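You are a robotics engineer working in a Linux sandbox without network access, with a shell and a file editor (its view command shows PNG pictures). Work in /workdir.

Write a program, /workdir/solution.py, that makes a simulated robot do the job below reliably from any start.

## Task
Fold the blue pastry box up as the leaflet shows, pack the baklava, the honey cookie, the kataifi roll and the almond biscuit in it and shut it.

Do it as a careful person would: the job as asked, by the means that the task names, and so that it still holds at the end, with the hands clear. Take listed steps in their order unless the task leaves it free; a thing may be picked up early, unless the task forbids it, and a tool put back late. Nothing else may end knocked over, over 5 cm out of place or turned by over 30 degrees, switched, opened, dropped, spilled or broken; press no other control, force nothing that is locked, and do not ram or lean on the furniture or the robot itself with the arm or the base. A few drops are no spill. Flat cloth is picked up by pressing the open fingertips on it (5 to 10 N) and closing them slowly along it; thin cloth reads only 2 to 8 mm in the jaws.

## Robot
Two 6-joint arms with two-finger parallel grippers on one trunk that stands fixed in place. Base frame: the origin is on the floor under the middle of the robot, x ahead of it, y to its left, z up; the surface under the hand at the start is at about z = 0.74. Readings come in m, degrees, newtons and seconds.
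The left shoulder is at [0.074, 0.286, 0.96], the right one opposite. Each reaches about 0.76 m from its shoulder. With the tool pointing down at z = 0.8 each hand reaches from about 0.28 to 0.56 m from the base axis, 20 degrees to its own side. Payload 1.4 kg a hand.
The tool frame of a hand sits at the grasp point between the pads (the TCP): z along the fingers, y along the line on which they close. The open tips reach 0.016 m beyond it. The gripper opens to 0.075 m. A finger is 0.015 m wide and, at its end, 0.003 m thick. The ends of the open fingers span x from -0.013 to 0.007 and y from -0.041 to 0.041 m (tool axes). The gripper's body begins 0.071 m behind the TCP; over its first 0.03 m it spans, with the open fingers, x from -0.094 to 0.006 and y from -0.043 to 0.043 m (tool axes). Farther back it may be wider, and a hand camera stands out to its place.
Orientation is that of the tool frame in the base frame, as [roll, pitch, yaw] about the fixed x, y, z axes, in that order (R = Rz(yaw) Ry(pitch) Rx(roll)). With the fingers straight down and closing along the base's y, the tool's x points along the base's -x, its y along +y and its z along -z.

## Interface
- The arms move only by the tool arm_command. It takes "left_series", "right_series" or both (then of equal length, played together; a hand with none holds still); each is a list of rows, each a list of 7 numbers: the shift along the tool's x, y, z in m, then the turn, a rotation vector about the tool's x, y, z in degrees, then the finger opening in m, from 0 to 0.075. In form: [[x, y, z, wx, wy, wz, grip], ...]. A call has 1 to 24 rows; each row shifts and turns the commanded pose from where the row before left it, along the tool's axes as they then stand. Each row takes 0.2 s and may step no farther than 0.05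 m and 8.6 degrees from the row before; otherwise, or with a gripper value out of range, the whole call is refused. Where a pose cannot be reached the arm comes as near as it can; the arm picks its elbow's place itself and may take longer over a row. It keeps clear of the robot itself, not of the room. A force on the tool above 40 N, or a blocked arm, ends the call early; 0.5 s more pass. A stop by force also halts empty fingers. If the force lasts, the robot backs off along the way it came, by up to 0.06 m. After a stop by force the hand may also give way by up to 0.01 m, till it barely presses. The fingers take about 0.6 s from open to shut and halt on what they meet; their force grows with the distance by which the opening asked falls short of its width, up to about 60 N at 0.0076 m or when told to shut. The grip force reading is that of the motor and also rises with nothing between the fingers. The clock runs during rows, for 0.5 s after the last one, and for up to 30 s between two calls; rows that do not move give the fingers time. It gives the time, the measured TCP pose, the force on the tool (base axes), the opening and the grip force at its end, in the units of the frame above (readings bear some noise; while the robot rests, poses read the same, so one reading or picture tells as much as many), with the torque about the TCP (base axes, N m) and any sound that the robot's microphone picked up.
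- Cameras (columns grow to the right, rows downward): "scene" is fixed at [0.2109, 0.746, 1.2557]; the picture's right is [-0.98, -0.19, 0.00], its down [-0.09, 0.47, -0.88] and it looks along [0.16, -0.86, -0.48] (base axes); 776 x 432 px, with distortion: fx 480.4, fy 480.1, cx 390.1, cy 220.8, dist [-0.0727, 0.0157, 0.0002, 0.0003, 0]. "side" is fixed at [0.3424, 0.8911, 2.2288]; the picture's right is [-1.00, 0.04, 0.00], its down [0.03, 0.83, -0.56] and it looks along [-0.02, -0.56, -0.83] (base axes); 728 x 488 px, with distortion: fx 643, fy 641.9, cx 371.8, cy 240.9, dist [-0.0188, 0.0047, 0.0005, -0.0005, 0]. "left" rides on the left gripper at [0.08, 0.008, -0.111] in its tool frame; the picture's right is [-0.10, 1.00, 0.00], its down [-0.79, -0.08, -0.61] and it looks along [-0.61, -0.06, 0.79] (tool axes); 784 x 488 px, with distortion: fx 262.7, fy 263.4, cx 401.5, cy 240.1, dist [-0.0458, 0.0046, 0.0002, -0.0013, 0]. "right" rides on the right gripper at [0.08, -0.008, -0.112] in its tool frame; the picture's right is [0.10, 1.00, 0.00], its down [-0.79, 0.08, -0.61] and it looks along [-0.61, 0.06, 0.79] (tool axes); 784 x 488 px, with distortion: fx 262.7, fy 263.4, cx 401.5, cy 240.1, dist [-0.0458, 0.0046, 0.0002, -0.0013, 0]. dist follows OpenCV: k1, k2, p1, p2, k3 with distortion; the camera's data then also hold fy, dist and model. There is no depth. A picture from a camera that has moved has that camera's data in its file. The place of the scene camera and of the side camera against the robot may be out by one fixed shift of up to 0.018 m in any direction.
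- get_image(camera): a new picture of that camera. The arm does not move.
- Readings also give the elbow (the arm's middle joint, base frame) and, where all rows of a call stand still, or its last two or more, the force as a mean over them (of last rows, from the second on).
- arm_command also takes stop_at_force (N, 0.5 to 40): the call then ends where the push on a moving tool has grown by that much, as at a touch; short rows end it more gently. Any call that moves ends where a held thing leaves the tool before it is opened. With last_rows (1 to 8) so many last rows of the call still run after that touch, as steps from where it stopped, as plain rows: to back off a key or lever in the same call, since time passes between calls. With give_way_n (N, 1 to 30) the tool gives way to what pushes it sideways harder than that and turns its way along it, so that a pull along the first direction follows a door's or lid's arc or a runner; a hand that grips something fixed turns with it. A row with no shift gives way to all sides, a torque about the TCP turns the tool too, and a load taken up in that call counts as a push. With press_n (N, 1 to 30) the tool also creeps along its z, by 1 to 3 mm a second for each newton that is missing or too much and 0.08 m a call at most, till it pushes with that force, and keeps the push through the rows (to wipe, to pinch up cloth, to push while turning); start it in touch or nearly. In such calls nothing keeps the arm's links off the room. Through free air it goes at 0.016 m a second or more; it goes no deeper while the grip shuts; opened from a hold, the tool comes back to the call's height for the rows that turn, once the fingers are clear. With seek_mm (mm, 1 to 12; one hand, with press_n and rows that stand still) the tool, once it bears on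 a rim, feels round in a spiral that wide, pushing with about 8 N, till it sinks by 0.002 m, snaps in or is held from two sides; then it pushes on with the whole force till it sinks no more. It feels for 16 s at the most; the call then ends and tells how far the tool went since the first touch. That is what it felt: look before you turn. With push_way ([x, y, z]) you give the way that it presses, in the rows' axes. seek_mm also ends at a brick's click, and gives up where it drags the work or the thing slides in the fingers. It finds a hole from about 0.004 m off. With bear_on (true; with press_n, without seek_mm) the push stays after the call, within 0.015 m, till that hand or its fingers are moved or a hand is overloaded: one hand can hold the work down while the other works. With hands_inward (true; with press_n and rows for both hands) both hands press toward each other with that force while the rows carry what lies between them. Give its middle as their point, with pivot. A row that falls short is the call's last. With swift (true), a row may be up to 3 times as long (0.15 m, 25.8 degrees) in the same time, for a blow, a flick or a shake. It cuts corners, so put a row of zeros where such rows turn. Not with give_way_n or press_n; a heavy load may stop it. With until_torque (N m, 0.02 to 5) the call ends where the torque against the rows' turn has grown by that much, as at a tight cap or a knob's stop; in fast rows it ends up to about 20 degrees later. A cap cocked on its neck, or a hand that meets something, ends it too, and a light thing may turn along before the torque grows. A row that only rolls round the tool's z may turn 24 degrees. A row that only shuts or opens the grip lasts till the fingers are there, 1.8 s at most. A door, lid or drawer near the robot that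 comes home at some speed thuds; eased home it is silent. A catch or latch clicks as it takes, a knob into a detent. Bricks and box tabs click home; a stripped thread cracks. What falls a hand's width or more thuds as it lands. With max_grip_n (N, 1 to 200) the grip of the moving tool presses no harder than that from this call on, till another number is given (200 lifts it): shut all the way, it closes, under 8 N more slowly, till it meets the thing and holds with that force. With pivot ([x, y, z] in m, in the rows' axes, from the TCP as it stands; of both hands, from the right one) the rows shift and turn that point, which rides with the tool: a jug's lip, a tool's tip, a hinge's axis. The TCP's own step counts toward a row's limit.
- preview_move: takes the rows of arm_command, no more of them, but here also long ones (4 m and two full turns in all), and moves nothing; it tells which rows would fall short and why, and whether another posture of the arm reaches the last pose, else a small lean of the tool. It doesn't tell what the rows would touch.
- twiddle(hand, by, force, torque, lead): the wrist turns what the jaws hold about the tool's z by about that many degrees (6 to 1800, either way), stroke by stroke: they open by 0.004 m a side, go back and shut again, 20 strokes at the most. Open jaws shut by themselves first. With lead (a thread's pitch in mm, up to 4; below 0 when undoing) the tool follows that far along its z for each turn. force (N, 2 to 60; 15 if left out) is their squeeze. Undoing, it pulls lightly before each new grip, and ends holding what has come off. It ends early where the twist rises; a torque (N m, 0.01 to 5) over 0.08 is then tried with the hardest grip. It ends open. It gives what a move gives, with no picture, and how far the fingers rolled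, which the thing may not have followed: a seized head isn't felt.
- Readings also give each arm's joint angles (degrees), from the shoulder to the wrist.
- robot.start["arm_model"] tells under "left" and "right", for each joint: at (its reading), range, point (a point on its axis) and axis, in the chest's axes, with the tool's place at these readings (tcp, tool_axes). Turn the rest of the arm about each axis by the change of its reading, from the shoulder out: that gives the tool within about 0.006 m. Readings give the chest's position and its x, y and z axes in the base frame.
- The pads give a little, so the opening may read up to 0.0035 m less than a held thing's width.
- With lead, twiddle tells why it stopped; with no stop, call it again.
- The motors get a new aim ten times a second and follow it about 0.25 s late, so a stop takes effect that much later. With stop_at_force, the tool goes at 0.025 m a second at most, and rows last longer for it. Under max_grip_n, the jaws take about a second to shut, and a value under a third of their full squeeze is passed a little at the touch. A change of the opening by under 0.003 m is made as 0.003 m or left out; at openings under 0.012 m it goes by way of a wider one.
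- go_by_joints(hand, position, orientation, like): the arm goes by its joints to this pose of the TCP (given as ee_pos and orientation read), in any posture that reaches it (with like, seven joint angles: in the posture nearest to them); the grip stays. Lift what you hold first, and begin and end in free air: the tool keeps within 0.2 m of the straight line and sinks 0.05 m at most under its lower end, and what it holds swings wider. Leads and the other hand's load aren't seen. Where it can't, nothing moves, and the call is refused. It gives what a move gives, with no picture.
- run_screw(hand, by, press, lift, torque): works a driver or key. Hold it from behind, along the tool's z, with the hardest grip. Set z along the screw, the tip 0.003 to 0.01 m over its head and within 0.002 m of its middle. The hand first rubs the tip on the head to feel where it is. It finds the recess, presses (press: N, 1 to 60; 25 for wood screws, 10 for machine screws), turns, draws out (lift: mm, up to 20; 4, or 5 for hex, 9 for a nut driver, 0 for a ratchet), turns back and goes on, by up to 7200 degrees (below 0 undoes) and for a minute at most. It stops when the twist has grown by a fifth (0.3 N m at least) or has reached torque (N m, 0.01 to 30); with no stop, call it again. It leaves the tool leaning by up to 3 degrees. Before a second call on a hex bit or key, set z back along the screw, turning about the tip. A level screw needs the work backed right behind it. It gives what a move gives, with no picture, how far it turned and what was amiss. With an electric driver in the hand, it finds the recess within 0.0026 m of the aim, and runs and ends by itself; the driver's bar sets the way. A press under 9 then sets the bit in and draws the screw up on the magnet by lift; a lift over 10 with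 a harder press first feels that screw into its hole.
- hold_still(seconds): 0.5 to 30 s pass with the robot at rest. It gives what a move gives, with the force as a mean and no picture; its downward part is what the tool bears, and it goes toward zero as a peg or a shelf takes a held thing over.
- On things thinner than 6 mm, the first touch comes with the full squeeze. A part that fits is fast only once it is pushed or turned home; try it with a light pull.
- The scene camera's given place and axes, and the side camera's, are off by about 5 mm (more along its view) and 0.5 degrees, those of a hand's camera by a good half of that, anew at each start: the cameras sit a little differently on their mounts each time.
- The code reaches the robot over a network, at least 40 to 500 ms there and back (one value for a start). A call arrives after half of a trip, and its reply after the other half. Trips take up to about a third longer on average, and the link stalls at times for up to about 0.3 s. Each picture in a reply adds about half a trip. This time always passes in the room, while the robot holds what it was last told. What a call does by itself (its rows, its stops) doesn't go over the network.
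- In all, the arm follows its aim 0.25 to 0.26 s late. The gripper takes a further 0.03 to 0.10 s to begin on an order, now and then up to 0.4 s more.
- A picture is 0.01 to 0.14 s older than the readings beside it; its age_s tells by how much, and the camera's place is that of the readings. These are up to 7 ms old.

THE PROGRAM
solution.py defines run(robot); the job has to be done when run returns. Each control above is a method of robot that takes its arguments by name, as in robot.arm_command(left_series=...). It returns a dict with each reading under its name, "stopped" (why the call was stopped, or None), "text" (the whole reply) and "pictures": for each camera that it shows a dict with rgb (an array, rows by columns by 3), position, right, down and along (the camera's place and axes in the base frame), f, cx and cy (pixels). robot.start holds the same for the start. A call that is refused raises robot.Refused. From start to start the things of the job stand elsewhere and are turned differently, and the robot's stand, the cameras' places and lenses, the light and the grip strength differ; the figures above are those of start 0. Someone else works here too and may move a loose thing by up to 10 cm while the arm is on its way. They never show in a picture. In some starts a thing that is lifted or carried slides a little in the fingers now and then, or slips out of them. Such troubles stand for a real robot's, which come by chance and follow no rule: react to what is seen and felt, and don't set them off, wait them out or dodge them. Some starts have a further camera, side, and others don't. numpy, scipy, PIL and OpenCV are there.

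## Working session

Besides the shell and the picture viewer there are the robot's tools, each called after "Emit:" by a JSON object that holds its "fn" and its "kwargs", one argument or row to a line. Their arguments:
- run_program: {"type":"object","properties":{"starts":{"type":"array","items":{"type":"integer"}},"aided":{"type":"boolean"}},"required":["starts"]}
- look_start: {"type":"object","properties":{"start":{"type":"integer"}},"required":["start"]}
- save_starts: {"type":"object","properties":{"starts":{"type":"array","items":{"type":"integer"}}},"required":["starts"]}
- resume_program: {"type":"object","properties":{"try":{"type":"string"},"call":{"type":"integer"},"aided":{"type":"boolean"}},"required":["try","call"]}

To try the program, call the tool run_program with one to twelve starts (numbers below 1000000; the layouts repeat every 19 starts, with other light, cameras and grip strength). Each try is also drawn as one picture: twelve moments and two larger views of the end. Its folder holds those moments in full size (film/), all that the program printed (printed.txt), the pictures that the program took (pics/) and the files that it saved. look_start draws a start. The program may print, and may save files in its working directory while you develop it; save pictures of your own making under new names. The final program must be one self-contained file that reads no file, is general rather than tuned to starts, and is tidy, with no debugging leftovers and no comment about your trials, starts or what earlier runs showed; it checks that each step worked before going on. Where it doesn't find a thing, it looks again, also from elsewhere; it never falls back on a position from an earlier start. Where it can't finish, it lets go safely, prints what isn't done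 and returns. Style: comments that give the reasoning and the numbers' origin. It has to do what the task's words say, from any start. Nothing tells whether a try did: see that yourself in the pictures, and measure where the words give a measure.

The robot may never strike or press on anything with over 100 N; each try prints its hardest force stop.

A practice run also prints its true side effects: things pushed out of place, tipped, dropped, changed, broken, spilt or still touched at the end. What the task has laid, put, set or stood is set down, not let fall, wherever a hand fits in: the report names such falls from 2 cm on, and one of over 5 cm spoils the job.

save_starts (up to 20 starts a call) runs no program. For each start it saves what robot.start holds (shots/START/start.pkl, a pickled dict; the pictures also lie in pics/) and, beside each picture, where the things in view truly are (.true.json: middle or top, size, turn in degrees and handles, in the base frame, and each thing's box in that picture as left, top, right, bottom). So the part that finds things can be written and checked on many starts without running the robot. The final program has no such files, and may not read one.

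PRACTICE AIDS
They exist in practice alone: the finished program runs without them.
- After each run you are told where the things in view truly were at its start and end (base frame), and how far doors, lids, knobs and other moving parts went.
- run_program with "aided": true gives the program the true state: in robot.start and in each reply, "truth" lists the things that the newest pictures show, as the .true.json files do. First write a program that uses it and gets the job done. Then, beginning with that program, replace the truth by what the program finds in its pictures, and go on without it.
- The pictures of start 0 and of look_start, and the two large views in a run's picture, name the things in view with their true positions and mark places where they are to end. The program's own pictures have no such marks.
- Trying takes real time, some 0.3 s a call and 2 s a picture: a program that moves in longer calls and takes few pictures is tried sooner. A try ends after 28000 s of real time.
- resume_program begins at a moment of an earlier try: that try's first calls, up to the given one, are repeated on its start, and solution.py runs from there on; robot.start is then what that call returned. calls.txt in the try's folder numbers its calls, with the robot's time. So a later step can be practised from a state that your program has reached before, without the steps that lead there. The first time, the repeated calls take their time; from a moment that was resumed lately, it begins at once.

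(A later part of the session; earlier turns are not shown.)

```bash
cd /workdir/src; cat p1_arms.py; cat go.sh mk.sh sum.sh; cat x8.py x3.py xf.py dbg.py
```

```text
"""Fold the blue pastry box, pack the four pastries in it and shut it.

The arms are soft and their readings are degrees off, so the program first
calibrates both against the flat blank, whose outline is known. From then on
it keeps a jointed model of the carton, fits it to the hand cameras' pictures
after every fold, and repeats a fold that did not take.

Lengths are in m, forces in N and angles in degrees unless a name says rad.
Places on the carton are (u, v, z) from the middle of its floor: u to the right
end, v towards the lid, z up. Moves are written for the right hand and end;
the left hand's are their mirror image.
"""
import itertools
import re
from collections import namedtuple
from functools import partial

import cv2
import numpy as np
from scipy import ndimage
from scipy.spatial.distance import cdist
from scipy.spatial.transform import Rotation


class Trouble(Exception):
    """A step did not go as planned."""


# ---------------------------------------------------------------- geometry

U, V, Z = np.eye(3)
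DOWN = np.diag([-1.0, 1.0, -1.0])       # fingers down, closing along the base's y


def exp(vector):
    return cv2.Rodrigues(np.asarray(vector, float))[0]


def log(matrix):
    return Rotation.from_matrix(matrix).as_rotvec()


def rot(axis, degrees):
    return exp(np.radians(degrees) * axis)


def cos_sin(degrees):
    return np.cos(np.radians(degrees)), np.sin(np.radians(degrees))


def skew(a):
    return np.array([[0, -a[2], a[1]], [a[2], 0, -a[0]], [-a[1], a[0], 0]])


def wrap(degrees, period=360):
    return (degrees + period / 2) % period - period / 2


def steps(start, end, size):
    """Even steps of at most that size, without the start and with the end."""
    return np.linspace(start, end, max(1, int(abs(end - start) / size + 0.999)) + 1)[1:]


def tool(yaw=0, pitch=0, roll=0):
    """A hand's attitude in the base frame. At yaw 0 its camera is on the robot's
    side; pitch leans it towards its camera and roll towards one finger."""
    return rot(Z, yaw) @ rot(V, -pitch) @ rot(U, roll) @ DOWN


def lean(yaw=0, pitch=0, roll=0):
    """As tool(), in the carton's frame: yaw 0 closes along u, yaw 90 along v."""
    return rot(Z, 90) @ tool(yaw, pitch, roll)


def face(yaw, roll, pitch):
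    """As lean(), but the fingers' flat faces stay parallel to a level crease."""
    return lean(yaw, 0, roll) @ rot(V, -pitch)


# -------------------------------------------------------------------- arms

JOINTS = [0, 1, 3, 4, 5, 6]             # the readings' third joint never moves
LINK_WEIGHTS = 9.81 * np.array([1.24, 0.85, 0.46, 0.35, 0.55])

# How this type of arm gives way, from shoulder to wrist, measured against the
# hand cameras: the motors' stiffness (N m/rad), the bending behind the encoders
# (rad/N m), the gears' play (rad) and the lag by friction (rad).
STIFFNESS = np.array([80, 80, 80, 10, 10, 10.0])
BENDING = np.array([0, 0.002, 0.0015, 0.012, 0.013, 0.01])
PLAY = np.array([0.003, 0.0005, 0.0005, 0.001, 0.001, 0.001])
LAG = np.radians([0.22, 0.7, 0.45, 0.45, 0.38, 0.36])

# The expected size of what calibration finds: joint offsets, the shoulder's
# shift and turn, the camera's shift and turn, further bending, further play.
ARM_SPREAD = np.r_[0.03, 0.04, 0.04, 0.06, 0.05, 0.04, [0.012] * 6, [0.003] * 3,
                   [0.005] * 3, [0.001] * 3, [0.004] * 3, [0.002] * 6]

GIVE = 30                               # a hand's attitude may be out by this much at a joint limit
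ELBOW = np.radians(38)                  # with a straighter elbow, its friction reads as up to 40 N
PAD = (-0.002, 0, 0.007)                # the middle of the fingers' grip, tool axes

# The robot keeps these balls off its own trunk, as preview_move shows: their
# middles in tool axes, and radii. They cover the camera, fingers, motor and body.
GUARD = np.array([(0.095, 0, -0.121, 0.021), (0, 0, 0, 0.058), (-0.044, 0, -0.12, 0.04)]
                 + [(x, y, -0.061, 0.038) for x in (-0.08, -0.005) for y in (-0.042, 0.042)])


def guard_balls(p, R):
    return p + GUARD[:, :3] @ R.T


def trunk_room(balls):
    """How far the guard's balls are from the trunk's slab (front x 0.152, top z 0.855)."""
    ahead, above = balls[..., 0] - 0.152, balls[..., 2] - 0.855
    outside = np.hypot(np.maximum(ahead, 0), np.maximum(above, 0))
    return (outside + np.minimum(np.maximum(ahead, above), 0) - GUARD[:, 3]).min(-1)


def reading_pose(reply, name):
    turn = Rotation.from_euler('xyz', reply[name + '_orientation'], degrees=True)
    return np.array(reply[name + '_ee_pos']), turn.as_matrix()


def camera_axes(picture):
    a, _, b = np.linalg.svd(np.array([picture[k] for k in ('right', 'down', 'along')]).T)
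    return a @ b


class Arm:
    """One arm's kinematics, as read and as calibrated, and what it was last told."""

    def __init__(self, start, side):
        self.side, self.name = side, 'right' if side > 0 else 'left'
        model, chest = start['arm_model'][self.name], np.array(start['chest axes'])
        self.q0 = np.radians(model['at'])[JOINTS]
        self.limits = np.radians(model['range'])[JOINTS]
        self.limits[2, 0] = ELBOW
        self.points = np.array(model['point'])[JOINTS] @ chest + start['chest position']
        axes = np.array(model['axis'])[JOINTS] @ chest
        self.axes = axes / np.linalg.norm(axes, axis=1)[:, None]
        a, _, b = np.linalg.svd((np.array(model['tool_axes']) @ chest).T)
        self.tcp0 = np.array(model['tcp']) @ chest + start['chest position'], a @ b
        p, R = reading_pose(start, self.name)
        picture = start['pictures'][self.name]
        self.mount = R.T @ (picture['position'] - p), R.T @ camera_axes(picture)
        self.errors = np.zeros(len(ARM_SPREAD))
        self.q, self.heading = None, np.zeros(6)
        self.read(start)
        self.restart(start)

    def chain(self, q):
        """The TCP's pose by the readings, and a point and axis of each joint."""
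        R, t, points, axes = np.eye(3), np.zeros(3), [], []
        for point, axis, angle in zip(self.points, self.axes, q - self.q0):
            points.append(R @ point + t)
            axes.append(R @ axis)
            R = R @ exp(axis * angle)
            t = points[-1] - R @ point
        return R @ self.tcp0[0] + t, R @ self.tcp0[1], np.array(points), np.array(axes)

    def jacobian(self, q, at=None):
        p, _, points, axes = self.chain(q)
        return np.vstack([np.cross(axes, (p if at is None else at) - points).T, axes.T])

    def weight_torques(self, q):
        p, R, P, axes = self.chain(q)
        middles = np.vstack([(P[1:4] + P[2:5]) / 2, P[5], p + R @ [-0.04, 0, -0.1]])
        torques = np.zeros(6)
        for j in range(1, 6):
            moment = LINK_WEIGHTS[j - 1:] @ (middles[j - 1:] - P[j])
            torques[j] = axes[j, 1] * moment[0] - axes[j, 0] * moment[1]
        return torques

    def true_pose(self, q, heading, exerted=0):
        """Where the TCP really is at these readings; heading tells on which side
        of its play each joint lies, exerted the torques with which they push."""
        e = self.errors
        bent = (BENDING + e[18:24]) * (self.weight_torques(q) - exerted) - (PLAY + e[24:]) * heading
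        p, R = self.chain(q + e[:6] + bent)[:2]
        turn = exp(e[9:12])
        return self.points[0] + e[6:9] + turn @ (p - self.points[0]), turn @ R

    def camera(self, q, heading, exerted=0):
        p, R = self.true_pose(q, heading, exerted)
        return (p + R @ (self.mount[0] + self.errors[12:15]),
                R @ exp(self.errors[15:18]) @ self.mount[1])

    def camera_slopes(self, q, heading):
        """How the camera's pose changes with each of the calibrated errors."""
        t, R = self.camera(q, heading)[0], self.true_pose(q, heading)[1]
        J = self.jacobian(q + self.errors[:6], t)
        shoulder = np.eye(6)
        shoulder[:3, 3:] = -skew(t - self.points[0])
        return np.hstack([J, shoulder, np.kron(np.eye(2), R), J * self.weight_torques(q), -J * heading])

    def within(self, q, degrees):
        return np.clip(q, self.limits[:, 0] + np.radians(degrees), self.limits[:, 1] - np.radians(degrees))

    def solve(self, way, q):
        """The readings near q that truly give this waypoint, and the degrees left to
        the nearest joint limit. At a limit the hand's attitude gives way, not its
        place, and the margin is minus the degrees by which it does."""
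        weights = np.repeat([1, 0.02], 3)
        for _ in range(30):
            p, R = self.true_pose(q, self.heading)
            p = p + R @ way.offset()
            miss, J = np.r_[way.point - p, log(way.turn @ R.T)], self.jacobian(q, p) * weights[:, None]
            for _ in range(2):          # the second time without the joints that are at a limit
                step = np.linalg.solve(J.T @ J + 1e-5 * np.eye(6), J.T @ (weights * miss))
                J[:, abs(self.within(q + 1e-3 * step, 3) - q) < 1e-12] = 0
            q, last = self.within(q + step * 0.4 / max(0.4, abs(step).max()), 3), q
            if abs(q - last).max() < 5e-4:
                break
        room = min((q - self.limits[:, 0]).min(), (self.limits[:, 1] - q).min())
        return q, np.degrees(room - np.linalg.norm(miss[3:]) - 50 * np.linalg.norm(miss[:3])) - 3

    def read(self, reply):
        """The angles come in tenths of a degree; the finer TCP reading refines them."""
        q = np.radians(reply[self.name + '_joint angles'])[JOINTS]
        J, miss = self.jacobian(q)[:3], reply[self.name + '_ee_pos'] - self.chain(q)[0]
        q = q + np.linalg.solve(J.T @ J + np.eye(6) / 36, J.T @ miss)
        if self.q is not None:
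            self.heading = np.clip(self.heading + (q - self.q) / 0.004, -1, 1)
        self.q, self.width = q, reply[self.name + '_gripper_width']
        self.squeeze = reply[self.name + '_gripper_force']
        self.force = np.array(reply[self.name + '_contact_force'])

    def restart(self, reply):
        """Go on from the measured pose, as the robot itself does after a stop."""
        self.told, self.aim = reading_pose(reply, self.name), self.q
        self.lead = self.exerted = np.zeros(6)
        self.way = Way(self, *self.true_pose(self.q, self.heading),
                       np.clip(self.width, 0, 0.075), spot=(0, 0, 0))

    def torques(self, way, q):
        """What the joints have to give for this waypoint's force."""
        return self.jacobian(q).T @ np.r_[way.force, np.cross(way.turn @ way.offset(), way.force)]

    def order(self, way, q):
        """The pose to ask for: beyond the aim by the joints' lag, and by as much as
        the arm gives way under the force that it is to exert."""
        self.lead = np.clip(self.lead + 8 * (q - self.aim), -LAG, LAG)
        self.aim, self.way, self.exerted = q, way, self.torques(way, q)
        q = q + self.lead + self.exerted * (1 / STIFFNESS + BENDING)
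        return self.chain(self.within(q, 1.3))[:2]      # the robot keeps 1 degree off its limits

    def miss(self):
        """From where the hand should be to where it is."""
        p, R = self.true_pose(self.q, self.heading, self.exerted)
        return p + R @ self.way.offset() - self.way.point


class Way:
    """A waypoint: a spot of the hand is at a point and pushes there with a force.

    The spot is on the inner face of finger -1 or +1, or midway between them (0);
    unless given, it is at the fingers' lowest corner. The way there takes at
    least so many rows."""

    def __init__(self, arm, point, turn, gap, finger=0, force=(0, 0, 0), spot=None, rows=1):
        self.arm, self.turn, self.gap, self.finger = arm, turn, gap, finger
        self.point, self.force = np.array(point, float), np.array(force, float)
        self.spot, self.rows = spot, rows

    def but(self, **changes):
        return Way(**{**vars(self), **changes})

    def offset(self):
        spot = self.spot
        if spot is None:        # the tip is 9 mm wide, with corners of 2 mm radius
            down = -self.turn[2] * [1, 0, 1]
            down /= np.linalg.norm(down)
            spot = [0.0015 + np.clip(0.02 * down[0], -0.003, 0.003), 0, 0.014] + 0.002 * down
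        return spot + self.finger * self.gap / 2 * V

    def lifted(self, height, **changes):
        """So much higher, without a push. Beyond 0.5 m from its shoulder, a hand can only rise inward."""
        out = (self.point - self.arm.points[0]) * [1, 1, 0]
        inward = np.clip(np.linalg.norm(out) - 0.5, 0, max(height - 0.03, 0))
        return self.but(point=self.point + height * Z - inward * out / np.linalg.norm(out), force=(0, 0, 0), **changes)

    def tcp(self):
        return self.point - self.turn @ self.offset()

    def after(self, last):
        """The rows that lead here: at most 45 mm, 8 degrees and 4 N each."""
        start = last.tcp() + last.turn @ last.but(finger=self.finger, spot=self.spot).offset()
        turn, shift, push = log(self.turn @ last.turn.T), self.point - start, self.force - last.force
        sizes = [np.linalg.norm(a) / b for a, b in (
            (shift, 0.045), (self.tcp() - last.tcp(), 0.045), (turn, np.radians(8)), (push, 4))]
        count = max(self.rows, int(max(sizes) + 0.9999))
        return [self.but(point=start + shift * t, turn=exp(turn * t) @ last.turn, rows=1,
                         gap=last.gap + (self.gap - last.gap) * t, force=last.force + push * t)
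                for t in np.arange(1, count + 1) / count]


def trace(arm, ways):
    """The rows through these waypoints with their joint angles, and the least margin."""
    path, least = [(arm.way, arm.aim)], 180
    for way in ways:
        for row in way.after(path[-1][0]):
            q, margin = arm.solve(row, path[-1][1])
            path.append((row, q))
            least = min(least, margin)
            if least < -GIVE:
                break
    return path[1:], least


def in_reach(ways):
    """The leading ones of these waypoints that the hand reaches clear of the trunk, and by
    how much at least it would sink below them if its push met nothing."""
    arm, q, sink = ways[0].arm, ways[0].arm.aim, [1]
    for way in ways:
        q, margin = arm.solve(way, q)
        p, R = arm.chain(q)[:2]
        if margin < 0 or trunk_room(guard_balls(p, R)) < 0.005:
            break
        sink.append((p - arm.chain(q + arm.torques(way, q) / STIFFNESS)[0])[2])
    return ways[:len(sink) - 1], min(sink)


class Rig:
    """Moves both arms along waypoints and takes pictures."""

    def __init__(self, robot):
        self.robot, self.clicks, self.astray, self.carrying = robot, 0, False, False
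        self.arms = {side: Arm(robot.start, side) for side in (1, -1)}
        self.script = None              # in a rehearsal, it gathers the rows and nothing moves

    def take(self, reply):
        self.reply = reply
        for arm in self.arms.values():
            arm.read(reply)
        self.clicks += ''.join(re.findall('heard:.*', reply['text'])).count('click')

    def wait(self, seconds):
        if self.script is None:
            self.take(self.robot.hold_still(seconds=seconds))

    def picture(self, arm):
        """A hand camera's picture. A far stretched arm settles slowly; the picture is taken
        again while its camera is not where the last readings put it (noise: 1.5 mm)."""
        for _ in range(6):
            picture = self.robot.get_image(camera=arm.name)['pictures'][arm.name]
            p, R = arm.chain(arm.q)[:2]
            if np.linalg.norm(p + R @ arm.mount[0] - picture['position']) < 0.0025:
                break
            self.wait(0.5)
        return picture

    def move(self, *ways, **options):
        """Each hand goes through its own of these waypoints, both at the same time."""
        paths, pressing = {}, []
        for arm in self.arms.values():
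            own = [way for way in ways if way.arm is arm]
            if max(np.linalg.norm(way.force) for way in [arm.way, *own]) > 5:
                pressing.append('(%s hand)' % arm.name)
            if own:
                paths[arm], margin = trace(arm, own)
                if self.script is not None:
                    self.script += [(way.point, guard_balls(*arm.order(way, q))) for way, q in paths[arm]]
                elif margin < -GIVE:
                    raise Trouble('the %s arm cannot reach' % arm.name)
        count, done, stops = max(map(len, paths.values())), 0, 0
        while done < count and self.script is None:
            index = self.play(paths, done, count, options)
            done, stop = index[-1] + 1, self.reply['stopped']
            if stop:
                # Both hands are slack now. They take up their aims again if a flap only slid
                # out of the fingers, or the force peaked in a hand that was meant to press.
                for arm in self.arms.values():
                    paths.setdefault(arm, [(arm.way, arm.aim)])
                    arm.restart(self.reply)
                row, stops = re.search(r'row (\d+)', stop), stops + 1
                if self.carrying or stops > 4 or not row or not any(why in stop for why in ['left the tool', *pressing]):
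                    raise Trouble('a move was stopped')
                done = index[min(int(row.group(1)), len(index)) - 1]
            elif 'out of reach' in self.reply['text']:
                self.astray = True
                for arm in self.arms.values():
                    arm.restart(self.reply)
                raise Trouble('an arm fell short')

    def play(self, paths, first, count, options):
        """Sends one call's worth of the paths and tells each row's place in them."""
        series, index = {arm: [] for arm in paths}, []
        for i in range(first, count):
            if len(index) > 18:         # leaves room to split the next row up
                break
            shifts = {}
            for arm, path in paths.items():
                (p0, R0), gap = arm.told, arm.way.gap
                p, R = arm.order(*path[min(i, len(path) - 1)])
                while trunk_room(guard_balls(p, R)) < 0:    # giving way here keeps the robot's aim known
                    p = p + 0.001 * U
                arm.told, shifts[arm] = (p, R), (R0.T @ (p - p0), log(R0.T @ R), gap)
            parts = 1 + int(max(max(np.linalg.norm(shift) / 0.049, np.linalg.norm(turn) / np.radians(8.5))
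                                for shift, turn, _ in shifts.values()))
            for j in range(parts):
                index.append(i)
                for arm, (shift, turn, gap) in shifts.items():
                    gap = np.clip(gap + (arm.way.gap - gap) * (j + 1) / parts, 0, 0.075)
                    series[arm].append(np.r_[exp(-turn * j / parts) @ shift / parts,
                                             np.degrees(turn) / parts, gap].tolist())
        self.take(self.robot.arm_command(**{arm.name + '_series': rows for arm, rows in series.items()},
                                         **options))
        return index

    def regain(self):
        """Rows count from the robot's own aim, which is not known exactly once an arm
        has fallen short. A move by joints, in free air, sets it anew."""
        for arm in self.arms.values() if self.astray else ():
            p, R = arm.told
            self.take(self.robot.go_by_joints(
                hand=arm.name, position=p.tolist(), like=np.insert(np.degrees(arm.aim), 2, 0).tolist(),
                orientation=Rotation.from_matrix(R).as_euler('xyz', degrees=True).tolist()))
        self.astray = False
#!/bin/bash
# go.sh [run ck [last]]  builds solution.py for a whole or resumed run
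cd /workdir/src
if [ -n "$2" ]; then echo "FROM=('$1','$2'); LAST_STEP=${3:-99}" > xf.py; grep "KEEP $2 " ../runs/$1/log.txt; else echo "FROM=None; LAST_STEP=${1:-99}" > xf.py; fi
./mk.sh dbg.py x3.py xf.py
#!/bin/bash
cd /workdir/src; cat p[0-9]_*.py "$@" > ../solution.py; python3 -m py_compile ../solution.py
#!/bin/bash
# short account of the newest batch
cd /workdir/runs; n=${1:-$(ls -d [0-9]*|tail -1|cut -c1-3)}; for d in ${n}_*; do echo "== $d $(grep KEEP $d/log.txt | awk '{printf "%s:%s ",$2,$3}') $(grep KEEP $d/log.txt | tail -1 | cut -d' ' -f4)"; grep -E "STOP|Trouble|NOFIT|Error|thud|crack" $d/log.txt | cut -c1-150 | head -${2:-6}; done

_move=Bench.move
def dmove(b,*ways,**o):
    if b.rig.carrying and DROPS and b.rig.script is None and getattr(b,'dropped',None)!=len(b.filled):
        arm=ways[0].arm; hand=b.hands[arm.side]; path=[w for w,q in trace(arm,[w.but(rows=max(w.rows,6)) for w in ways])[0]]
        us=[abs(((w.point-b.carton.place)@b.carton.axes)[0]) for w in path]
        k=[i for i,u in enumerate(us) if u<DROPS[0]]
        if k:
            b.dropped=len(b.filled); say(' DROP at',I((path[k[0]].point-b.carton.place)@b.carton.axes,1e3)); DROPS.pop(0)
            _move(b,*path[:k[0]+1]); _move(b,hand.here(gap=0.04),hand.here(gap=0.04,rows=2)); _move(b,hand.here(gap=0),hand.here(gap=0,rows=6)); b.wait(1)
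            raise Trouble('dev drop')
    return _move(b,*ways,**o)
Bench.move=dmove
def on_insp(b,r,*a):
    T=true_carton(b.robot)
    say('  truth',*['%s %s %d t%s'%(n[:3],I((t['centre']-T.place)@T.axes,1e3),wrap(t['yaw']-T.yaw,180),t['tilt']) for n in PASTRIES for t in [b.robot.truth.get(n)] if t])
watch(Bench,'inspect',on_insp)
def go(b,first=0,last=99):
    for i,step in enumerate(b.jobs()):
        if first<=i<=last: keep(b,str(i)); say('#',step.name); b.attempt(step)
    keep(b,str(min(last,i)+1))
def run(robot):
    b=restore(robot,Packer,*FROM) if FROM else Packer(Spy(robot))
    try:
        if not FROM: b.with_free_hands(b.prepare,b.jobs()[0])
        elif not b.overview: b.overview=b.views(HIGH_POSES[1:]); b.inspect(*(['back','front'] if int(FROM[1])<5 else []))
        go(b,int(FROM[1]) if FROM else 0,LAST_STEP)
    except Exception: say(traceback.format_exc()[-500:])
    finally: b.robot.save()
FROM=('094_start31','9'); LAST_STEP=99


# ======================================================= development only
import pickle, time, traceback, os, glob
np.set_printoptions(precision=4, suppress=True, linewidth=200)
LOG = open('log.txt', 'w')
def say(*a): LOG.write(' '.join(map(str, a)) + '\n'); LOG.flush()
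def I(x, k=1): return np.round(np.array(x) * k).astype(int).tolist()
SHORT = {n: ''.join(w[0] for w in n.split()) + ('' if ' ' in n else n[1]) for n in NAMES}
class Spy:
    """records every reply (pictures stay in pics/) and keeps the newest truth"""
    def __init__(s, robot, n=0):
        s.r, s.start, s.n, s.rec, s.truth, s.Refused = robot, robot.start, n, [], {}, getattr(robot, 'Refused', Exception)
        s.gauge, s.fresh, s.said, s.clock = None, set(), {}, 0; s.note('start', robot.start)
    def note(s, name, r):
        if name in ('start', 'get_image'): s.fresh = s.fresh | {t['name'] for t in r.get('truth') or []}
        else: s.fresh = set()
        for t in r.get('truth') or []: s.truth[t['name']] = t
        s.clock = r.get('clock', s.clock)
        s.rec.append((name, {k: ({c: {a: b for a, b in p.items() if a != 'rgb'} for c, p in v.items()} if k == 'pictures' else v) for k, v in r.items()}))
        if r.get('stopped'): say('  STOP', s.n, str(r['stopped'])[:110])
        if 'heard' in r.get('text', ''): say('  ', s.n, re.findall('heard:.*', r['text']))
    def __getattr__(s, name):
        if name.startswith('__'): raise AttributeError(name)
        def call(**k):
            r = getattr(s.r, name)(**k); s.n += 1; s.note(name, r); return r
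        return call
    def save(s): pickle.dump(s.rec, open('rec.pkl', 'wb'))
def true_carton(spy):
    t = spy.truth.get('blue pastry box')
    if not t: return None
    a = np.radians(t['yaw']); num = den = 0; ang = dict.fromkeys(NAMES, 0.0); fresh = set()
    for n, x in spy.truth.items():
        if 'now' in x and n.startswith('blue pastry box '):
            k = n[16:]; key = k.replace('lid wing', 'wing').replace('wall top', 'top').replace(' wall', '').replace(' flap', ''); ang[key] = x['now']
            if n in spy.fresh: fresh.add(key)
            r0 = {'left outer wall': (-0.1005, 0), 'right outer wall': (0.1005, 0), 'front wall': (0, -0.0535), 'back wall': (0, 0.0535)}.get(k)
            if r0 and n in spy.fresh:
                r0 = rot(Z, t['yaw'])[:2, :2] @ r0; e = np.array(x['pivot'][:2]) - t['centre'][:2] - r0; num += r0[0] * e[1] - r0[1] * e[0]; den += r0 @ r0
    c = Carton([*t['centre'][:2], 0.74], wrap(np.degrees(a + num / (den + 0.01)) + 90), ang); c.fresh = fresh
    return c
def gauged(spy, p):
    (t, ty), (m, my) = spy.gauge; return m + rot(Z, my - ty) @ (np.r_[p[:2], t[2]] - t)
def versus(b):
    T = true_carton(b.robot); c = b.carton
    if T is None or b.robot.gauge is None: return 'at %s %.1f %s' % (I(c.place[:2], 1e3), c.yaw, ' '.join('%s%d' % (SHORT[n], a) for n, a in c.angles.items() if abs(a) > 5))
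    (t, ty), (m, my) = b.robot.gauge
    return 'at %s %.1f err %s %.1f  %s' % (I(c.place[:2], 1e3), c.yaw, I((c.place - gauged(b.robot, T.place))[:2], 1e3), wrap(c.yaw - T.yaw - my + ty),
        ' '.join('%s%.0f%s' % (SHORT[n], c.angles[n], '/%.0f' % T.angles[n] if n in T.fresh else '') for n in NAMES if abs(c.angles[n] - b.robot.said.get(n, 0)) > 6 or (n in T.fresh and abs(T.angles[n] - c.angles[n]) > 6)))
def watch(cls, name, after):
    f = getattr(cls, name)
    def g(s, *a, **k):
        r = f(s, *a, **k); after(s, r, *a, **k); return r
    setattr(cls, name, g)
LAST = [None]; Bench.robot = property(lambda b: b.rig.robot)
watch(Fit, 'refine', lambda f, r, *a: LAST.__setitem__(0, f))
def on_fit(b, ok, views, loose, reach):
    f = LAST[0]
    say(' look%d' % len(views) if ok < GOOD_FIT else ' NOFIT%d' % len(views), b.robot.n, 'm%d/%.0f' % (f.matches, f.misfit() * 1e3), versus(b)); b.robot.said = dict(b.angles)
def prior(f):
    def g(b, views, loose, reach):
        b.robot.rec.append(('fit', dict(n=len(views), loose=loose, reach=reach, carton=vars(b.carton.copy()), views=[(v.exerted, v.width, v.slack) for v in views if v], errors={k: a.errors.copy() for k, a in b.rig.arms.items()}, gauge=b.robot.gauge))); return f(b, views, loose, reach)
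    return g
Bench.fit = prior(Bench.fit)
def keep(b, name):
    say('KEEP', name, b.robot.n, 't=%.0f' % b.robot.clock)
    pickle.dump(dict(arms={k: {**vars(a), 'way': {**vars(a.way), 'arm': None}} for k, a in b.rig.arms.items()}, carton=vars(b.carton), table=vars(b.table), gauge=b.robot.gauge, n=b.robot.n,
        more={k: {n: vars(p) for n, p in v.items()} if k == 'pastries' else v for k, v in vars(b).items() if k in ('tabs', 'rigid', 'filled', 'pastries', 'fixtures')}), open('ck_%s.pkl' % name, 'wb'))
def restore(robot, cls, run, name):
    d = pickle.load(open('/workdir/runs/%s/ck_%s.pkl' % (run, name), 'rb')); first = pickle.load(open('/workdir/shots/0/start.pkl', 'rb'))
    spy = Spy(robot, d['n']); spy.start = first; b = cls(spy); spy.gauge = d['gauge']
    for k, a in b.rig.arms.items(): vars(a).update(d['arms'][k]); a.limits[2, 0] = ELBOW; a.way = Way(**{**d['arms'][k]['way'], 'arm': a})
    b.carton.place, b.carton.yaw = d['carton']['place'], d['carton']['yaw']; b.angles.update(d['carton']['angles']); vars(b).update(d['more'])
    b.pastries = {n: (lambda p: (vars(p).update(v), p)[1])(Pastry.__new__(Pastry)) for n, v in b.pastries.items()}; b.overview = [None] * len(b.pastries)
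    b.table = Table.__new__(Table); vars(b.table).update(d['table']); spy.rec.append(('restore', d)); return b
print = say
def on_cal(b, views, *a):
    T = true_carton(b.robot); say(' cal', len(b.calibration.sights), I(b.carton.place, 1e3), round(b.carton.yaw, 1), T and (I(b.carton.place - T.place, 1e3), round(wrap(b.carton.yaw - T.yaw), 1)))
    if T: b.robot.gauge = (T.place, T.yaw), (b.carton.place.copy(), b.carton.yaw)
watch(Bench, 'fit', on_fit); watch(Bench, 'calibrate', on_cal)
watch(Bench, 'slide', lambda b, r, route: say(' slid', len(route), 'to', I(b.carton.place[:2], 1e3), b.carton.yaw, 'goal', I(route[-1] * [1e3, 1e3, 1])))
SPY = [None]
_fp = find_pastries
def find_pastries(views, middle, reach):
    found = _fp(views, middle, reach); spy = SPY[0]; out = []
    for p in found[:4]:
        d = [(np.linalg.norm((p.place - gauged(spy, spy.truth[n]['centre']))[:2]), n) for n in PASTRIES if n in spy.truth and spy.gauge]
        e, n = min(d) if d else (1, '')
        out.append('%s %s %d' % (n[:3], I((p.place - gauged(spy, spy.truth[n]['centre']))[:2], 1e3), wrap(p.yaw - spy.truth[n]['yaw'] - spy.gauge[1][1] + spy.gauge[0][1], 180)) if e < 0.03 else '?%s %d' % (I(p.place[:2], 1e3), p.yaw))
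        out[-1] += ' c%.2f' % p.contrast
    say(' find%d' % len(views), spy.n, ' | '.join(out)); return found
_init = Spy.__init__
def init(s, *a): _init(s, *a); SPY[0] = s
Spy.__init__ = init
watch(Packer, 'plan_grip', lambda b, r, hand, p: say(' plan', I(p.place[:2], 1e3), 'yaw', round(wrap(p.yaw, 180)), 'tool', round(np.degrees(np.arctan2(-r[0][2].turn[0, 1], r[0][2].turn[1, 1]))), 'pitch', r[1], 'gap', I(r[0][2].gap, 1e3), 'haz %.2f' % b.hazard(r[0][1:])))
watch(Packer, 'list_pastries', lambda b, r: say(' listed', *['%s %s' % (n[:3], I(p.place[:2], 1e3)) for n, p in b.pastries.items()]))
def on_pack(b, r, name):
    t, T = b.robot.truth.get(name), true_carton(b.robot)
    if t: say(' in box', name, I((t['centre'] - T.place) @ T.axes, 1e3), round(wrap(t['yaw'] - T.yaw, 180)), t.get('tilt', ''))
watch(Packer, 'pack', on_pack)
```

```bash
cd /workdir/src; cat p2_carton.py p3_survey.py
```

```text
# ------------------------------------------------------------------ carton

HALF_CARD = 0.0008                      # the board is 1.6 mm thick


def end_panel(name, side):
    return '%s %s' % ('right' if side > 0 else 'left', name)


def list_panels():
    """For each panel its parent, a point and the direction of its crease, and its
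    outline in the flat blank, as measured in rectified pictures of it."""
    def whole(half):
        return half + [(-u, v) for u, v in half[::-1]]

    panels = {
        'floor': (None, (0, 0.0535), -U, whole([(0.1005, -0.0535), (0.1005, 0.0535)])),
        'front': ('floor', (0, -0.0535), -U, whole([(0.0983, -0.0535), (0.0983, -0.1031)])),
        'back': ('floor', (0, 0.0535), U, whole([(0.0983, 0.0535), (0.0983, 0.1034)])),
        'lid': ('back', (0, 0.1034), U, whole([(0.0925, 0.1034), (0.0925, 0.2079)])),
        'tuck': ('lid', (0, 0.2079), U, whole([(0.088, 0.2079), (0.0876, 0.2348), (0.082, 0.2458),
                                               (0.0709, 0.2522)]))}
    ear = [(0.0983, 0.0555), (0.1473, 0.058), (0.1473, 0.086), (0.1223, 0.1002), (0.0983, 0.1016)]
    ends = {
        'outer': ('floor', [(0.1005, -0.0535), (0.1508, -0.0535), (0.1508, 0.0535), (0.1005, 0.0535)]),
        'top': ('outer', [(0.1508, -0.052), (0.1556, -0.052), (0.1556, 0.052), (0.1508, 0.052)]),
        'inner': ('top', [(0.1556, -0.0513), (0.2041, -0.048), (0.2041, 0.048), (0.1556, 0.0513)]),
        'front ear': ('front', [(u, -v) for u, v in ear]),
        'back ear': ('back', ear),
        'wing': ('lid', [(0.0925, 0.1055), (0.1008, 0.1073), (0.1115, 0.1148), (0.1212, 0.1268),
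                         (0.1339, 0.1509), (0.1337, 0.1888), (0.0925, 0.2034)])}
    for side in (1, -1):
        for name, (parent, outline) in ends.items():
            panels[end_panel(name, side)] = (parent if parent in panels else end_panel(parent, side),
                                             (side * outline[0][0], 0), -side * V,
                                             [(side * u, v) for u, v in outline])
    return panels


PANELS = list_panels()
NAMES = list(PANELS)
OUTLINES = [np.c_[outline, np.zeros(len(outline))] for *_, outline in PANELS.values()]


def edge_samples():
    """Points every 5 mm along all panels' edges, the edges' directions and panels."""
    points, along, owner = [], [], []
    for i, outline in enumerate(OUTLINES):
        for a, b in zip(outline, np.roll(outline, -1, 0)):
            length = np.linalg.norm(b - a)
            count = int(length / 0.005)
            for t in (np.arange(count) + 0.5) / max(count, 1):
                points.append(a + (b - a) * t)
                along.append((b - a) / length)
                owner.append(i)
    return np.array(points), np.array(along), np.array(owner)


def carried_by():
    """Row i marks the creases that move panel i."""
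    moved = np.eye(len(NAMES), dtype=bool)
    for i, (parent, *_) in enumerate(PANELS.values()):
        if parent:
            moved[i] |= moved[NAMES.index(parent)]
    return moved


EDGE_POINTS, EDGE_ALONG, EDGE_OWNER = edge_samples()
CARRIED = carried_by()


class Carton:
    """The carton's place on the table and the angle of each crease. The floor's
    angle is how far the whole has tipped back over its rear edge."""

    def __init__(self, place, yaw, angles=None):
        self.place, self.yaw = np.array(place, float), yaw
        self.angles = dict(angles or dict.fromkeys(NAMES, 0.0))

    def copy(self):
        return Carton(self.place, self.yaw, self.angles)

    def pose(self):
        return np.r_[self.place[:2], self.yaw]

    @property
    def axes(self):
        """Yaw 0 has the lid pointing away from the robot."""
        return rot(Z, self.yaw - 90)

    def frames(self):
        """The shift and turn that take each panel from the flat blank to its place."""
        frames = {None: (self.place + HALF_CARD * Z, self.axes)}
        for name, (parent, (u, v), axis, _) in PANELS.items():
            (p, R), hinge = frames[parent], np.array([u, v, 0])
            turned = R @ rot(axis, self.angles[name])
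            frames[name] = p + (R - turned) @ hinge, turned
        return [frames[name] for name in NAMES]

    def corners(self):
        return [p + outline @ R.T for (p, R), outline in zip(self.frames(), OUTLINES)]

    def edges(self):
        """Points every 15 mm along the panels' edges, as (u, v, z)."""
        shifts, turns = (np.array(part)[EDGE_OWNER] for part in zip(*self.frames()))
        return (shifts + np.einsum('nij,nj->ni', turns, EDGE_POINTS) - self.place)[::3] @ self.axes


class Panel:
    """A panel of the carton's right half, in the carton's frame, with the creases
    from the floor out to it at these angles."""

    def __init__(self, name, *angles):
        carton, link = Carton((0, 0, 0), 90), name
        for angle in angles[::-1]:
            carton.angles[link], link = angle, PANELS[link][0]
        (shift, turn), (_, hinge, axis, _) = carton.frames()[NAMES.index(name)], PANELS[name]
        self.origin = shift + turn @ [*hinge, 0]
        self.along, self.out, self.inward = turn @ abs(axis), turn @ np.cross(Z, axis), turn @ Z

    def at(self, along, out, inward=0):
        """The point so far along the crease, out from it and off the panel's middle."""
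        return self.origin + along * self.along + out * self.out + inward * self.inward


# ---------------------------------------------------------------- pictures

# Sections of a finger: their z, their span in x and their thickness, in tool axes.
FINGER = [(0.016, (-0.003, 0.006), 0.003), (-0.01, (-0.013, 0.007), 0.009), (-0.05, (-0.045, 0.007), 0.03),
          (-0.07, (-0.06, 0.007), 0.022)]


class View:
    """A hand camera's picture, freed of distortion and sorted by colour."""

    def __init__(self, rig, arm):
        picture = rig.picture(arm)
        self.arm, self.q, self.heading, self.exerted = arm, arm.q, arm.heading, arm.exerted
        self.width, self.slack = arm.width, 1 + np.linalg.norm(arm.way.force) / 6
        self.lens = np.array([[picture['f'], 0, picture['cx']], [0, picture['fy'], picture['cy']], [0, 0, 1]])
        self.rgb = cv2.undistort(picture['rgb'], self.lens, np.array(picture['dist'], float))
        self.locate()

    def locate(self):
        self.place, self.axes = self.arm.camera(self.q, self.heading, self.exerted)

    def project(self, points):
        inside = (points - self.place) @ self.axes
        return inside[..., :2] / np.maximum(inside[..., 2:], 0.01) @ self.lens[:2, :2] + self.lens[:2, 2]

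    def colours(self):
        """Per pixel: how blue it is (the card reads about +0.2, wood -0.25 and grey
        things -0.1), its brightness against the wood's, red less blue, red less green."""
        rgb = cv2.GaussianBlur(self.rgb.astype(np.float32), (0, 0), 0.7)
        total, warmth = rgb.sum(2), rgb[..., 0] - rgb[..., 2]
        blue = -warmth / (total + 30)
        wood = total[blue < -0.18]
        colours = np.dstack([blue, total / (np.median(wood) if wood.size > 1000 else 300), warmth, rgb[..., 0] - rgb[..., 1]])
        return colours * (self.own_hand() == 0)[..., None]

    def own_hand(self):
        """A mask of the gripper in its own picture, where it may shine like the wood."""
        parts = [[(x, y, z) for x in (-0.093, 0.008) for y in (-0.046, 0.046) for z in (-0.12, -0.062)]]
        for side in (1, -1):
            parts += [[(x, side * (self.width / 2 + y), z) for z, xs, thick in FINGER[i:i + 2] for x in xs for y in (0, thick)]
                      for i in range(len(FINGER) - 1)]
        mask, (place, axes) = np.zeros(self.rgb.shape[:2], np.uint8), self.arm.mount
        for corners in parts:
            inside = (np.array(corners) - place) @ axes
            pixels = inside[:, :2] / inside[:, 2:] @ self.lens[:2, :2] + self.lens[:2, 2]
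            cv2.fillConvexPoly(mask, cv2.convexHull(pixels.astype(np.int32)), 1)
        return mask


def is_card(colours):
    return colours[..., 0] > 0.03


def is_wood(colours):
    return colours[..., 0] < -0.18


def is_background(colours):
    """Wood, or anything light; the hands are dark grey and may hide the card."""
    return is_wood(colours) | ((colours[..., 0] < 0) & (colours[..., 1] > 0.6))


def sample(image, pixels):
    pixels = pixels.astype(np.float32)
    return cv2.remap(image, pixels[..., 0], pixels[..., 1], cv2.INTER_LINEAR)


def silhouette(carton, view, shrink=1):
    mask = np.zeros(view.rgb[::shrink, ::shrink].shape[:2], np.uint8)
    for corners in carton.corners():
        pixels = np.clip(view.project(corners) / shrink, -4000, 4000)
        cv2.fillConvexPoly(mask, np.round(pixels * 8).astype(np.int32), 1, shift=3)
    return mask


class Fit:
    """Fits the carton's outline to the border between blue and background.

    The unknowns are the carton's x, y and yaw, its crease angles, and each
    camera's own error; each has a prior of the given spread."""

    def __init__(self, carton, views, shift, yaw, angles, camera=(0.0007, 0.15)):
        self.carton, self.views = carton.copy(), views
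        self.colours = [view.colours() for view in views]
        self.evidence = [(is_card(c) * 1.0 - is_background(c))[::4, ::4] for c in self.colours]
        self.spread = np.r_[shift, shift, np.radians(yaw), np.radians([angles[n] for n in NAMES]),
                            np.kron([view.slack for view in views], np.repeat([camera[0], np.radians(camera[1])], 3))]
        self.moved = np.zeros(len(self.spread))

    def apply(self, step):
        self.moved = self.moved + step
        self.carton.place[:2] += step[:2]
        self.carton.yaw += np.degrees(step[2])
        for name, change in zip(NAMES, step[3:]):
            self.carton.angles[name] += np.degrees(change)
        for view, change in zip(self.views, step[len(NAMES) + 3:].reshape(-1, 6)):
            view.place, view.axes = view.place + change[:3], exp(change[3:]) @ view.axes

    def overlap(self):
        """Blue pixels less background pixels within the outline, at quarter size."""
        return sum(float((silhouette(self.carton, view, 4) * evidence).sum())
                   for view, evidence in zip(self.views, self.evidence))

    def scan(self, unknown, changes):
        """Tries these changes of one unknown and keeps the one that overlaps best."""
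        unit, scores = np.eye(len(self.spread))[unknown], []
        for change in changes:
            self.apply(unit * change)
            scores.append(self.overlap() - 8 * min(abs(self.moved[unknown] / self.spread[unknown]), 3))
            self.apply(-unit * change)
        self.apply(unit * changes[np.argmax(scores)])

    def narrow(self, shift, yaw, angle):
        """Centres the priors on what the scans found, with these spreads at most."""
        self.moved[:] = 0
        limits = np.r_[shift, shift, np.radians([yaw] + [angle] * len(NAMES))]
        self.spread[:len(limits)] = np.minimum(self.spread[:len(limits)], limits)

    def outline(self, index):
        """The outline's points in a view, their outward normals, and how far they
        move along these with each unknown."""
        view, frames = self.views[index], self.carton.frames()
        shifts, turns = (np.array(part)[EDGE_OWNER] for part in zip(*frames))
        points = shifts + np.einsum('nij,nj->ni', turns, EDGE_POINTS)
        # Cut edges show the brown flutes, so the blue ends with the near face.
        normal = turns[:, :, 2]
        points += HALF_CARD * normal * np.sign(((view.place - points) * normal).sum(1))[:, None]
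        pixels = view.project(points)
        along = view.project(points + 1e-3 * np.einsum('nij,nj->ni', turns, EDGE_ALONG)) - pixels
        out = along[:, ::-1] * [1, -1] / (np.linalg.norm(along, axis=1)[:, None] + 1e-9)
        mask = silhouette(self.carton, view).astype(np.float32)
        cover = sample(mask, pixels[:, None] + out[:, None] * np.array([[-7], [-3], [3], [7]]))
        out *= np.where(cover[:, 2] > cover[:, 1], -1, 1)[:, None]
        inside = (points - view.place) @ view.axes
        keep = ((abs(cover[:, 1] - cover[:, 2]) > 0.9) & (abs(cover[:, 0] - cover[:, 3]) > 0.9)
                & (inside[:, 2] > 0.03) & (abs(pixels / mask.shape[::-1] - 0.5) < 0.485).all(1))
        points, pixels, out, inside = points[keep], pixels[keep], out[keep], inside[keep]
        scaled = out @ view.lens[:2, :2] / inside[:, 2:]
        pull = np.c_[scaled, -(scaled * inside[:, :2]).sum(1) / inside[:, 2]] @ view.axes.T
        slopes = np.zeros((len(points), len(self.spread)))
        slopes[:, :2] = pull[:, :2]
        slopes[:, 2] = np.cross(points - self.carton.place, pull)[:, 2]
        for i, ((p, R), (_, (u, v), axis, _)) in enumerate(zip(frames, PANELS.values())):
            moment = np.cross(points - p - R @ [u, v, 0], pull) @ (R @ axis)
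            slopes[:, i + 3] = moment * CARRIED[EDGE_OWNER[keep], i]
        first = len(NAMES) + 3 + 6 * index
        slopes[:, first:first + 6] = -np.c_[pull, np.cross(points - view.place, pull)]
        return pixels, out, slopes

    def borders(self, index, pixels, out, reach):
        """How far out from each point the nearest true border lies (NaN if none)."""
        offsets = np.arange(-int(reach.max()) - 3, int(reach.max()) + 3.1, 0.5)
        line = sample(self.colours[index], pixels[:, None] + out[:, None] * offsets[:, None])
        distance = abs(offsets[6:-6]) / reach[:, None]
        rise = (line[:, 7:-5, 2] - line[:, 5:-7, 2]) * (1 - 0.4 * distance)
        rise *= is_card(line[:, :-12]) & is_background(line[:, 12:]) & (distance <= 1)
        best = rise.argmax(1)
        ramp = line[np.arange(len(best))[:, None], best[:, None] + np.arange(13), 2]
        low, high = ramp[:, :2].mean(1)[:, None], ramp[:, -2:].mean(1)[:, None]
        found = offsets[best] - 0.25 + 0.5 * np.clip((high - ramp) / np.maximum(high - low, 1), 0, 1).sum(1)
        return np.where(rise.max(1) > 4, found, np.nan)

    def refine(self, shares=(1, 0.7, 0.45, 0.3, 0.15, 0.07, 0, 0)):
        """Each round searches a smaller share of the prior's range (3 to 45 pixels)."""
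        prior = np.diag(self.spread ** -2.0)
        for share in shares:
            rows = [np.zeros((0, len(self.spread) + 2))]
            for index in range(len(self.views)):
                pixels, out, slopes = self.outline(index)
                if len(pixels):
                    reach = np.clip(2.5 * share * np.linalg.norm(slopes * self.spread, axis=1), 3, 45)
                    rows.append(np.c_[self.borders(index, pixels, out, reach), reach, slopes])
            rows = np.vstack(rows)
            rows = rows[np.isfinite(rows[:, 0])]
            found, scale, slopes = rows[:, 0], rows[:, 1] / 4, rows[:, 2:]
            step = np.zeros(len(self.spread))
            for _ in range(4):          # neighbours share their errors: count four as one
                weights = 0.25 / (scale ** 2 + (found - slopes @ step) ** 2)
                self.information = slopes.T @ (slopes * weights[:, None])
                step = np.linalg.solve(self.information + prior, slopes.T @ (weights * found) - prior @ self.moved)
            self.apply(step)
        self.matches = int((abs(found - slopes @ step) < 1.2).sum())
        self.doubt = np.sqrt(np.diag(np.linalg.inv(self.information + prior)))
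        return self

    def misfit(self):
        """The share of the outline's area that is plainly background, or that is
        blue just outside it. Pastries in the folded box and the lid's print do not count."""
        wrong = area = 0
        inside = np.array(list(itertools.product((-0.09, 0.09), (-0.05, 0.05), (0, 0.033))))
        exempt = [self.carton.place + inside @ self.carton.axes.T, self.carton.corners()[NAMES.index('lid')]]
        for view, evidence in zip(self.views, self.evidence):
            mask = silhouette(self.carton, view, 4)
            core, rim, ring = (f(mask, np.ones((n, n))) > 0 for f, n in
                               ((cv2.erode, 3), (cv2.dilate, 3), (cv2.dilate, 9)))
            area += (core & (evidence != 0)).sum()
            for corners in exempt[:int(self.carton.angles['tuck'] > 45) + int(self.carton.angles['lid'] > 20)]:
                core &= cv2.fillConvexPoly(0 * mask, cv2.convexHull((view.project(corners) / 4).astype(np.int32)), 1) == 0
            wrong += (core & (evidence < 0)).sum() + (ring & ~rim & (evidence > 0)).sum()
        return (wrong + 1) / (area + 1)


# ------------------------------------------------- calibration and the table

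CELL = 0.005                            # of the table's map
GRID = np.stack(np.meshgrid(np.arange(0, 0.9, CELL), np.arange(-0.7, 0.7, CELL), indexing='ij'), -1)


def on_table(view, image, height):
    """An image's values at the map's cells, and which cells the view covers."""
    points = np.dstack([GRID, np.full(GRID.shape[:2], height)])
    pixels = view.project(points)
    covered = (abs(pixels / image.shape[1::-1] - 0.5) < 0.49).all(2) & ((points - view.place) @ view.axes[:, 2] > 0.03)
    return sample(image, pixels), covered


def paint(polygons, origin, shape):
    """A map of this shape with the polygons filled in."""
    mask = np.zeros(shape, np.uint8)
    for corners in polygons:
        cells = (corners[:, :2] - origin)[:, ::-1] / CELL
        cv2.fillConvexPoly(mask, np.round(cells * 8).astype(np.int32), 1, shift=3)
    return mask


def find_carton(views, known, turn):
    """Slides the known carton's outline over the blue seen on the table, turned by up to so much."""
    votes, height = np.zeros(GRID.shape[:2], np.float32), known.place[2]
    for view in views:
        colours, covered = on_table(view, view.colours(), height)
        votes += covered * (is_card(colours) * 1.0 - is_background(colours))
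    best, half = (0, None), 54
    for yaw in known.yaw + np.arange(-turn, turn, 5):
        shape = paint(Carton((0, 0, 0), yaw, known.angles).corners(), -half * CELL, (2 * half + 1,) * 2)
        scores = cv2.matchTemplate(np.pad(np.clip(votes / 2, -1, 1), half), shape.astype(np.float32), cv2.TM_CCORR)
        cell = np.unravel_index(scores.argmax(), scores.shape)
        if scores.max() / shape.sum() > max(best[0], 0.35):
            best = scores.max() / shape.sum(), Carton([*GRID[cell], height], wrap(yaw))
    return best[1]


class Calibration:
    """Finds both arms' errors from pictures of the flat blank.

    Each picture gives its camera's pose against the blank. The errors, the
    table's height and the blank's places are then solved for together."""

    def __init__(self, arms):
        self.arms, self.height = arms, 0.74
        self.cartons, self.sights = [], []

    def add(self, carton, views, doubt):
        """Takes in views of the blank at one place; doubt is how far off (m and degrees)
        the cameras may be so far. Tells whether most of each camera's views agreed."""
        self.cartons.append(carton)
        for share in (1, 0.4):          # what failed is tried again with the better calibration
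            for view in views:
                if not any(view is sight[0] for sight in self.sights):
                    self.sight(carton, view, share * doubt[0], share * doubt[1])
            misses = self.solve()
            self.sights = [sight for sight, miss in zip(self.sights, misses) if miss < 100]
        agreed = [view.arm.side for view, seen, *_ in self.sights if seen is carton]
        return min(agreed.count(1), agreed.count(-1)) >= 0.3 * len(views)

    def sight(self, carton, view, shift, turn):
        view.locate()
        fit = Fit(carton, [view], 0.4 * shift, 0.4 * turn, dict.fromkeys(NAMES, 0.2), (shift, turn))
        for unknown, size in 2 * list(enumerate([shift, shift, np.radians(turn)])):
            fit.scan(unknown, np.linspace(-2, 2, 13) * size)
        fit.moved[:] = 0
        if fit.refine().misfit() < 0.04 and fit.matches > 70:
            # The model of the arm leaves about 0.4 mm and 0.12 degrees unexplained.
            noise = np.linalg.inv(fit.information[-6:, -6:] + np.eye(6)) + np.diag(np.repeat([4e-4, 2e-3], 3) ** 2)
            self.sights.append((view, carton, fit.carton.axes.T @ (view.place - fit.carton.place),
                                fit.carton.axes.T @ view.axes, np.linalg.inv(np.linalg.cholesky(noise))))

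    def solve(self):
        """Returns each sight's squared miss, in units of its noise."""
        count = len(ARM_SPREAD)
        prior = np.r_[ARM_SPREAD, ARM_SPREAD, 0.01, np.ones(3 * len(self.cartons))] ** -2.0
        for patience in (1e4, 300, 40, 15, 15):
            now = np.r_[self.arms[1].errors, self.arms[-1].errors, self.height - 0.74, np.zeros(3 * len(self.cartons))]
            matrix, vector, misses = np.diag(prior), -prior * now, []
            for view, carton, place, axes, whiten in self.sights:
                view.locate()
                miss = whiten @ np.r_[carton.place + carton.axes @ place - view.place,
                                      log(carton.axes @ axes @ view.axes.T)]
                slopes = np.zeros((6, len(prior)))
                first, own = count * (view.arm.side < 0), 2 * count + 1 + 3 * self.cartons.index(carton)
                slopes[:, first:first + count] = view.arm.camera_slopes(view.q, view.heading)
                slopes[:3, [own, own + 1, 2 * count]] = -np.eye(3)
                slopes[:, own + 2] = -np.r_[np.cross(Z, carton.axes @ place), Z]
                misses.append(miss @ miss)
                slopes, weight = whiten @ slopes, 1 / (1 + misses[-1] / patience)
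                matrix, vector = matrix + weight * slopes.T @ slopes, vector + weight * slopes.T @ miss
            step = np.linalg.solve(matrix, vector)
            self.arms[1].errors += step[:count]
            self.arms[-1].errors += step[count:2 * count]
            self.height += step[2 * count]
            for carton, (x, y, yaw) in zip(self.cartons, step[2 * count + 1:].reshape(-1, 3)):
                carton.place = np.r_[carton.place[:2] + [x, y], self.height]
                carton.yaw += np.degrees(yaw)
        for arm in self.arms.values():
            arm.way = Way(arm, *arm.true_pose(arm.aim, arm.heading), arm.way.gap, spot=(0, 0, 0))
        return misses


class Table:
    """How far each cell of the table is from the things that have to stay put."""

    def __init__(self, views, carton):
        bare = seen = 0
        for view in views:
            view.locate()
            colours, covered = on_table(view, view.colours(), carton.place[2])
            bare = bare + (covered & is_wood(colours))
            seen = seen + (covered & (is_card(colours) | is_background(colours)))
        # A tall thing hides other cells in each view; only its foot is never wood.
        free = (bare > 0.3 * seen) | (cv2.dilate(paint(carton.corners(), GRID[0, 0], seen.shape), np.ones((5, 5))) > 0)
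        things = ndimage.binary_closing(ndimage.binary_opening(~free, np.ones((3, 3))), np.ones((9, 9)))
        # The blank may overhang the table's near edge, but not reach the robot's trunk.
        edge = np.argmax(free[:, abs(GRID[0, :, 1]) < 0.5].mean(1) > 0.7)
        things[:edge + 6] = False
        things[GRID[..., 0] < 0.08] = True
        self.room = CELL * (ndimage.distance_transform_edt(~things) - ndimage.distance_transform_edt(things))

    def clearance(self, points, poses):
        """The least room around these points of the carton, in each of these poses.
        Raised points have more, as the leaflet leans back by 15 degrees."""
        least = np.zeros(poses.shape[:-1])
        for yaw in np.unique(poses[..., 2]):
            turned = poses[..., 2] == yaw
            places = poses[turned][:, None, :2] + (points @ rot(Z, yaw - 90).T)[:, :2]
            cells = np.clip(np.round((places - GRID[0, 0]) / CELL).astype(int), 0, np.array(self.room.shape) - 1)
            least[turned] = (self.room[cells[..., 0], cells[..., 1]] + 0.25 * points[:, 2]).min(1)
        return least

    def route(self, carton, goal):
        """Poses from the carton's to the goal that keep 2 cm clear where they can."""
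        goal = pose_cell(goal)
        cost = 1 + (np.maximum(0.02 - self.clearance(carton.edges(), POSES), 0) / 0.005) ** 2
        cost += (np.maximum(abs(POSES[..., 0] - 0.39) - 0.04, 0) / 0.05) ** 2       # the hands' best reach
        total = np.full(cost.shape, np.inf)
        for _ in range(150):
            total[goal] = 0
            total = cost + ndimage.minimum_filter(total, 3, mode=('nearest', 'nearest', 'wrap'))
        total[goal] = 0
        cells = [pose_cell(carton.pose())]
        moves = np.array(list(np.ndindex(3, 3, 3))) - 1
        while cells[-1] != goal:
            near = cells[-1] + moves
            near = np.c_[np.clip(near[:, :2], 0, np.array(cost.shape[:2]) - 1), near[:, 2] % cost.shape[2]]
            left = abs(wrap(POSES[tuple(near.T)] - POSES[goal]) / POSE_STEP).sum(1)
            cells.append(tuple(near[np.argmin(total[tuple(near.T)] + 0.01 * left)]))
        return [POSES[cell] for cell in cells[1:] or cells]


POSE_STEP = np.array([0.01, 0.01, 5])
POSES = np.stack(np.meshgrid(np.arange(0.2, 0.6, 0.01), np.arange(-0.2, 0.205, 0.01), np.arange(-180, 180, 5),
                             indexing='ij'), -1)     # the carton's x, y and yaw


def pose_cell(pose):
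    distance = abs(wrap(POSES - pose) / POSE_STEP).sum(3)
    return np.unravel_index(distance.argmin(), distance.shape)
```

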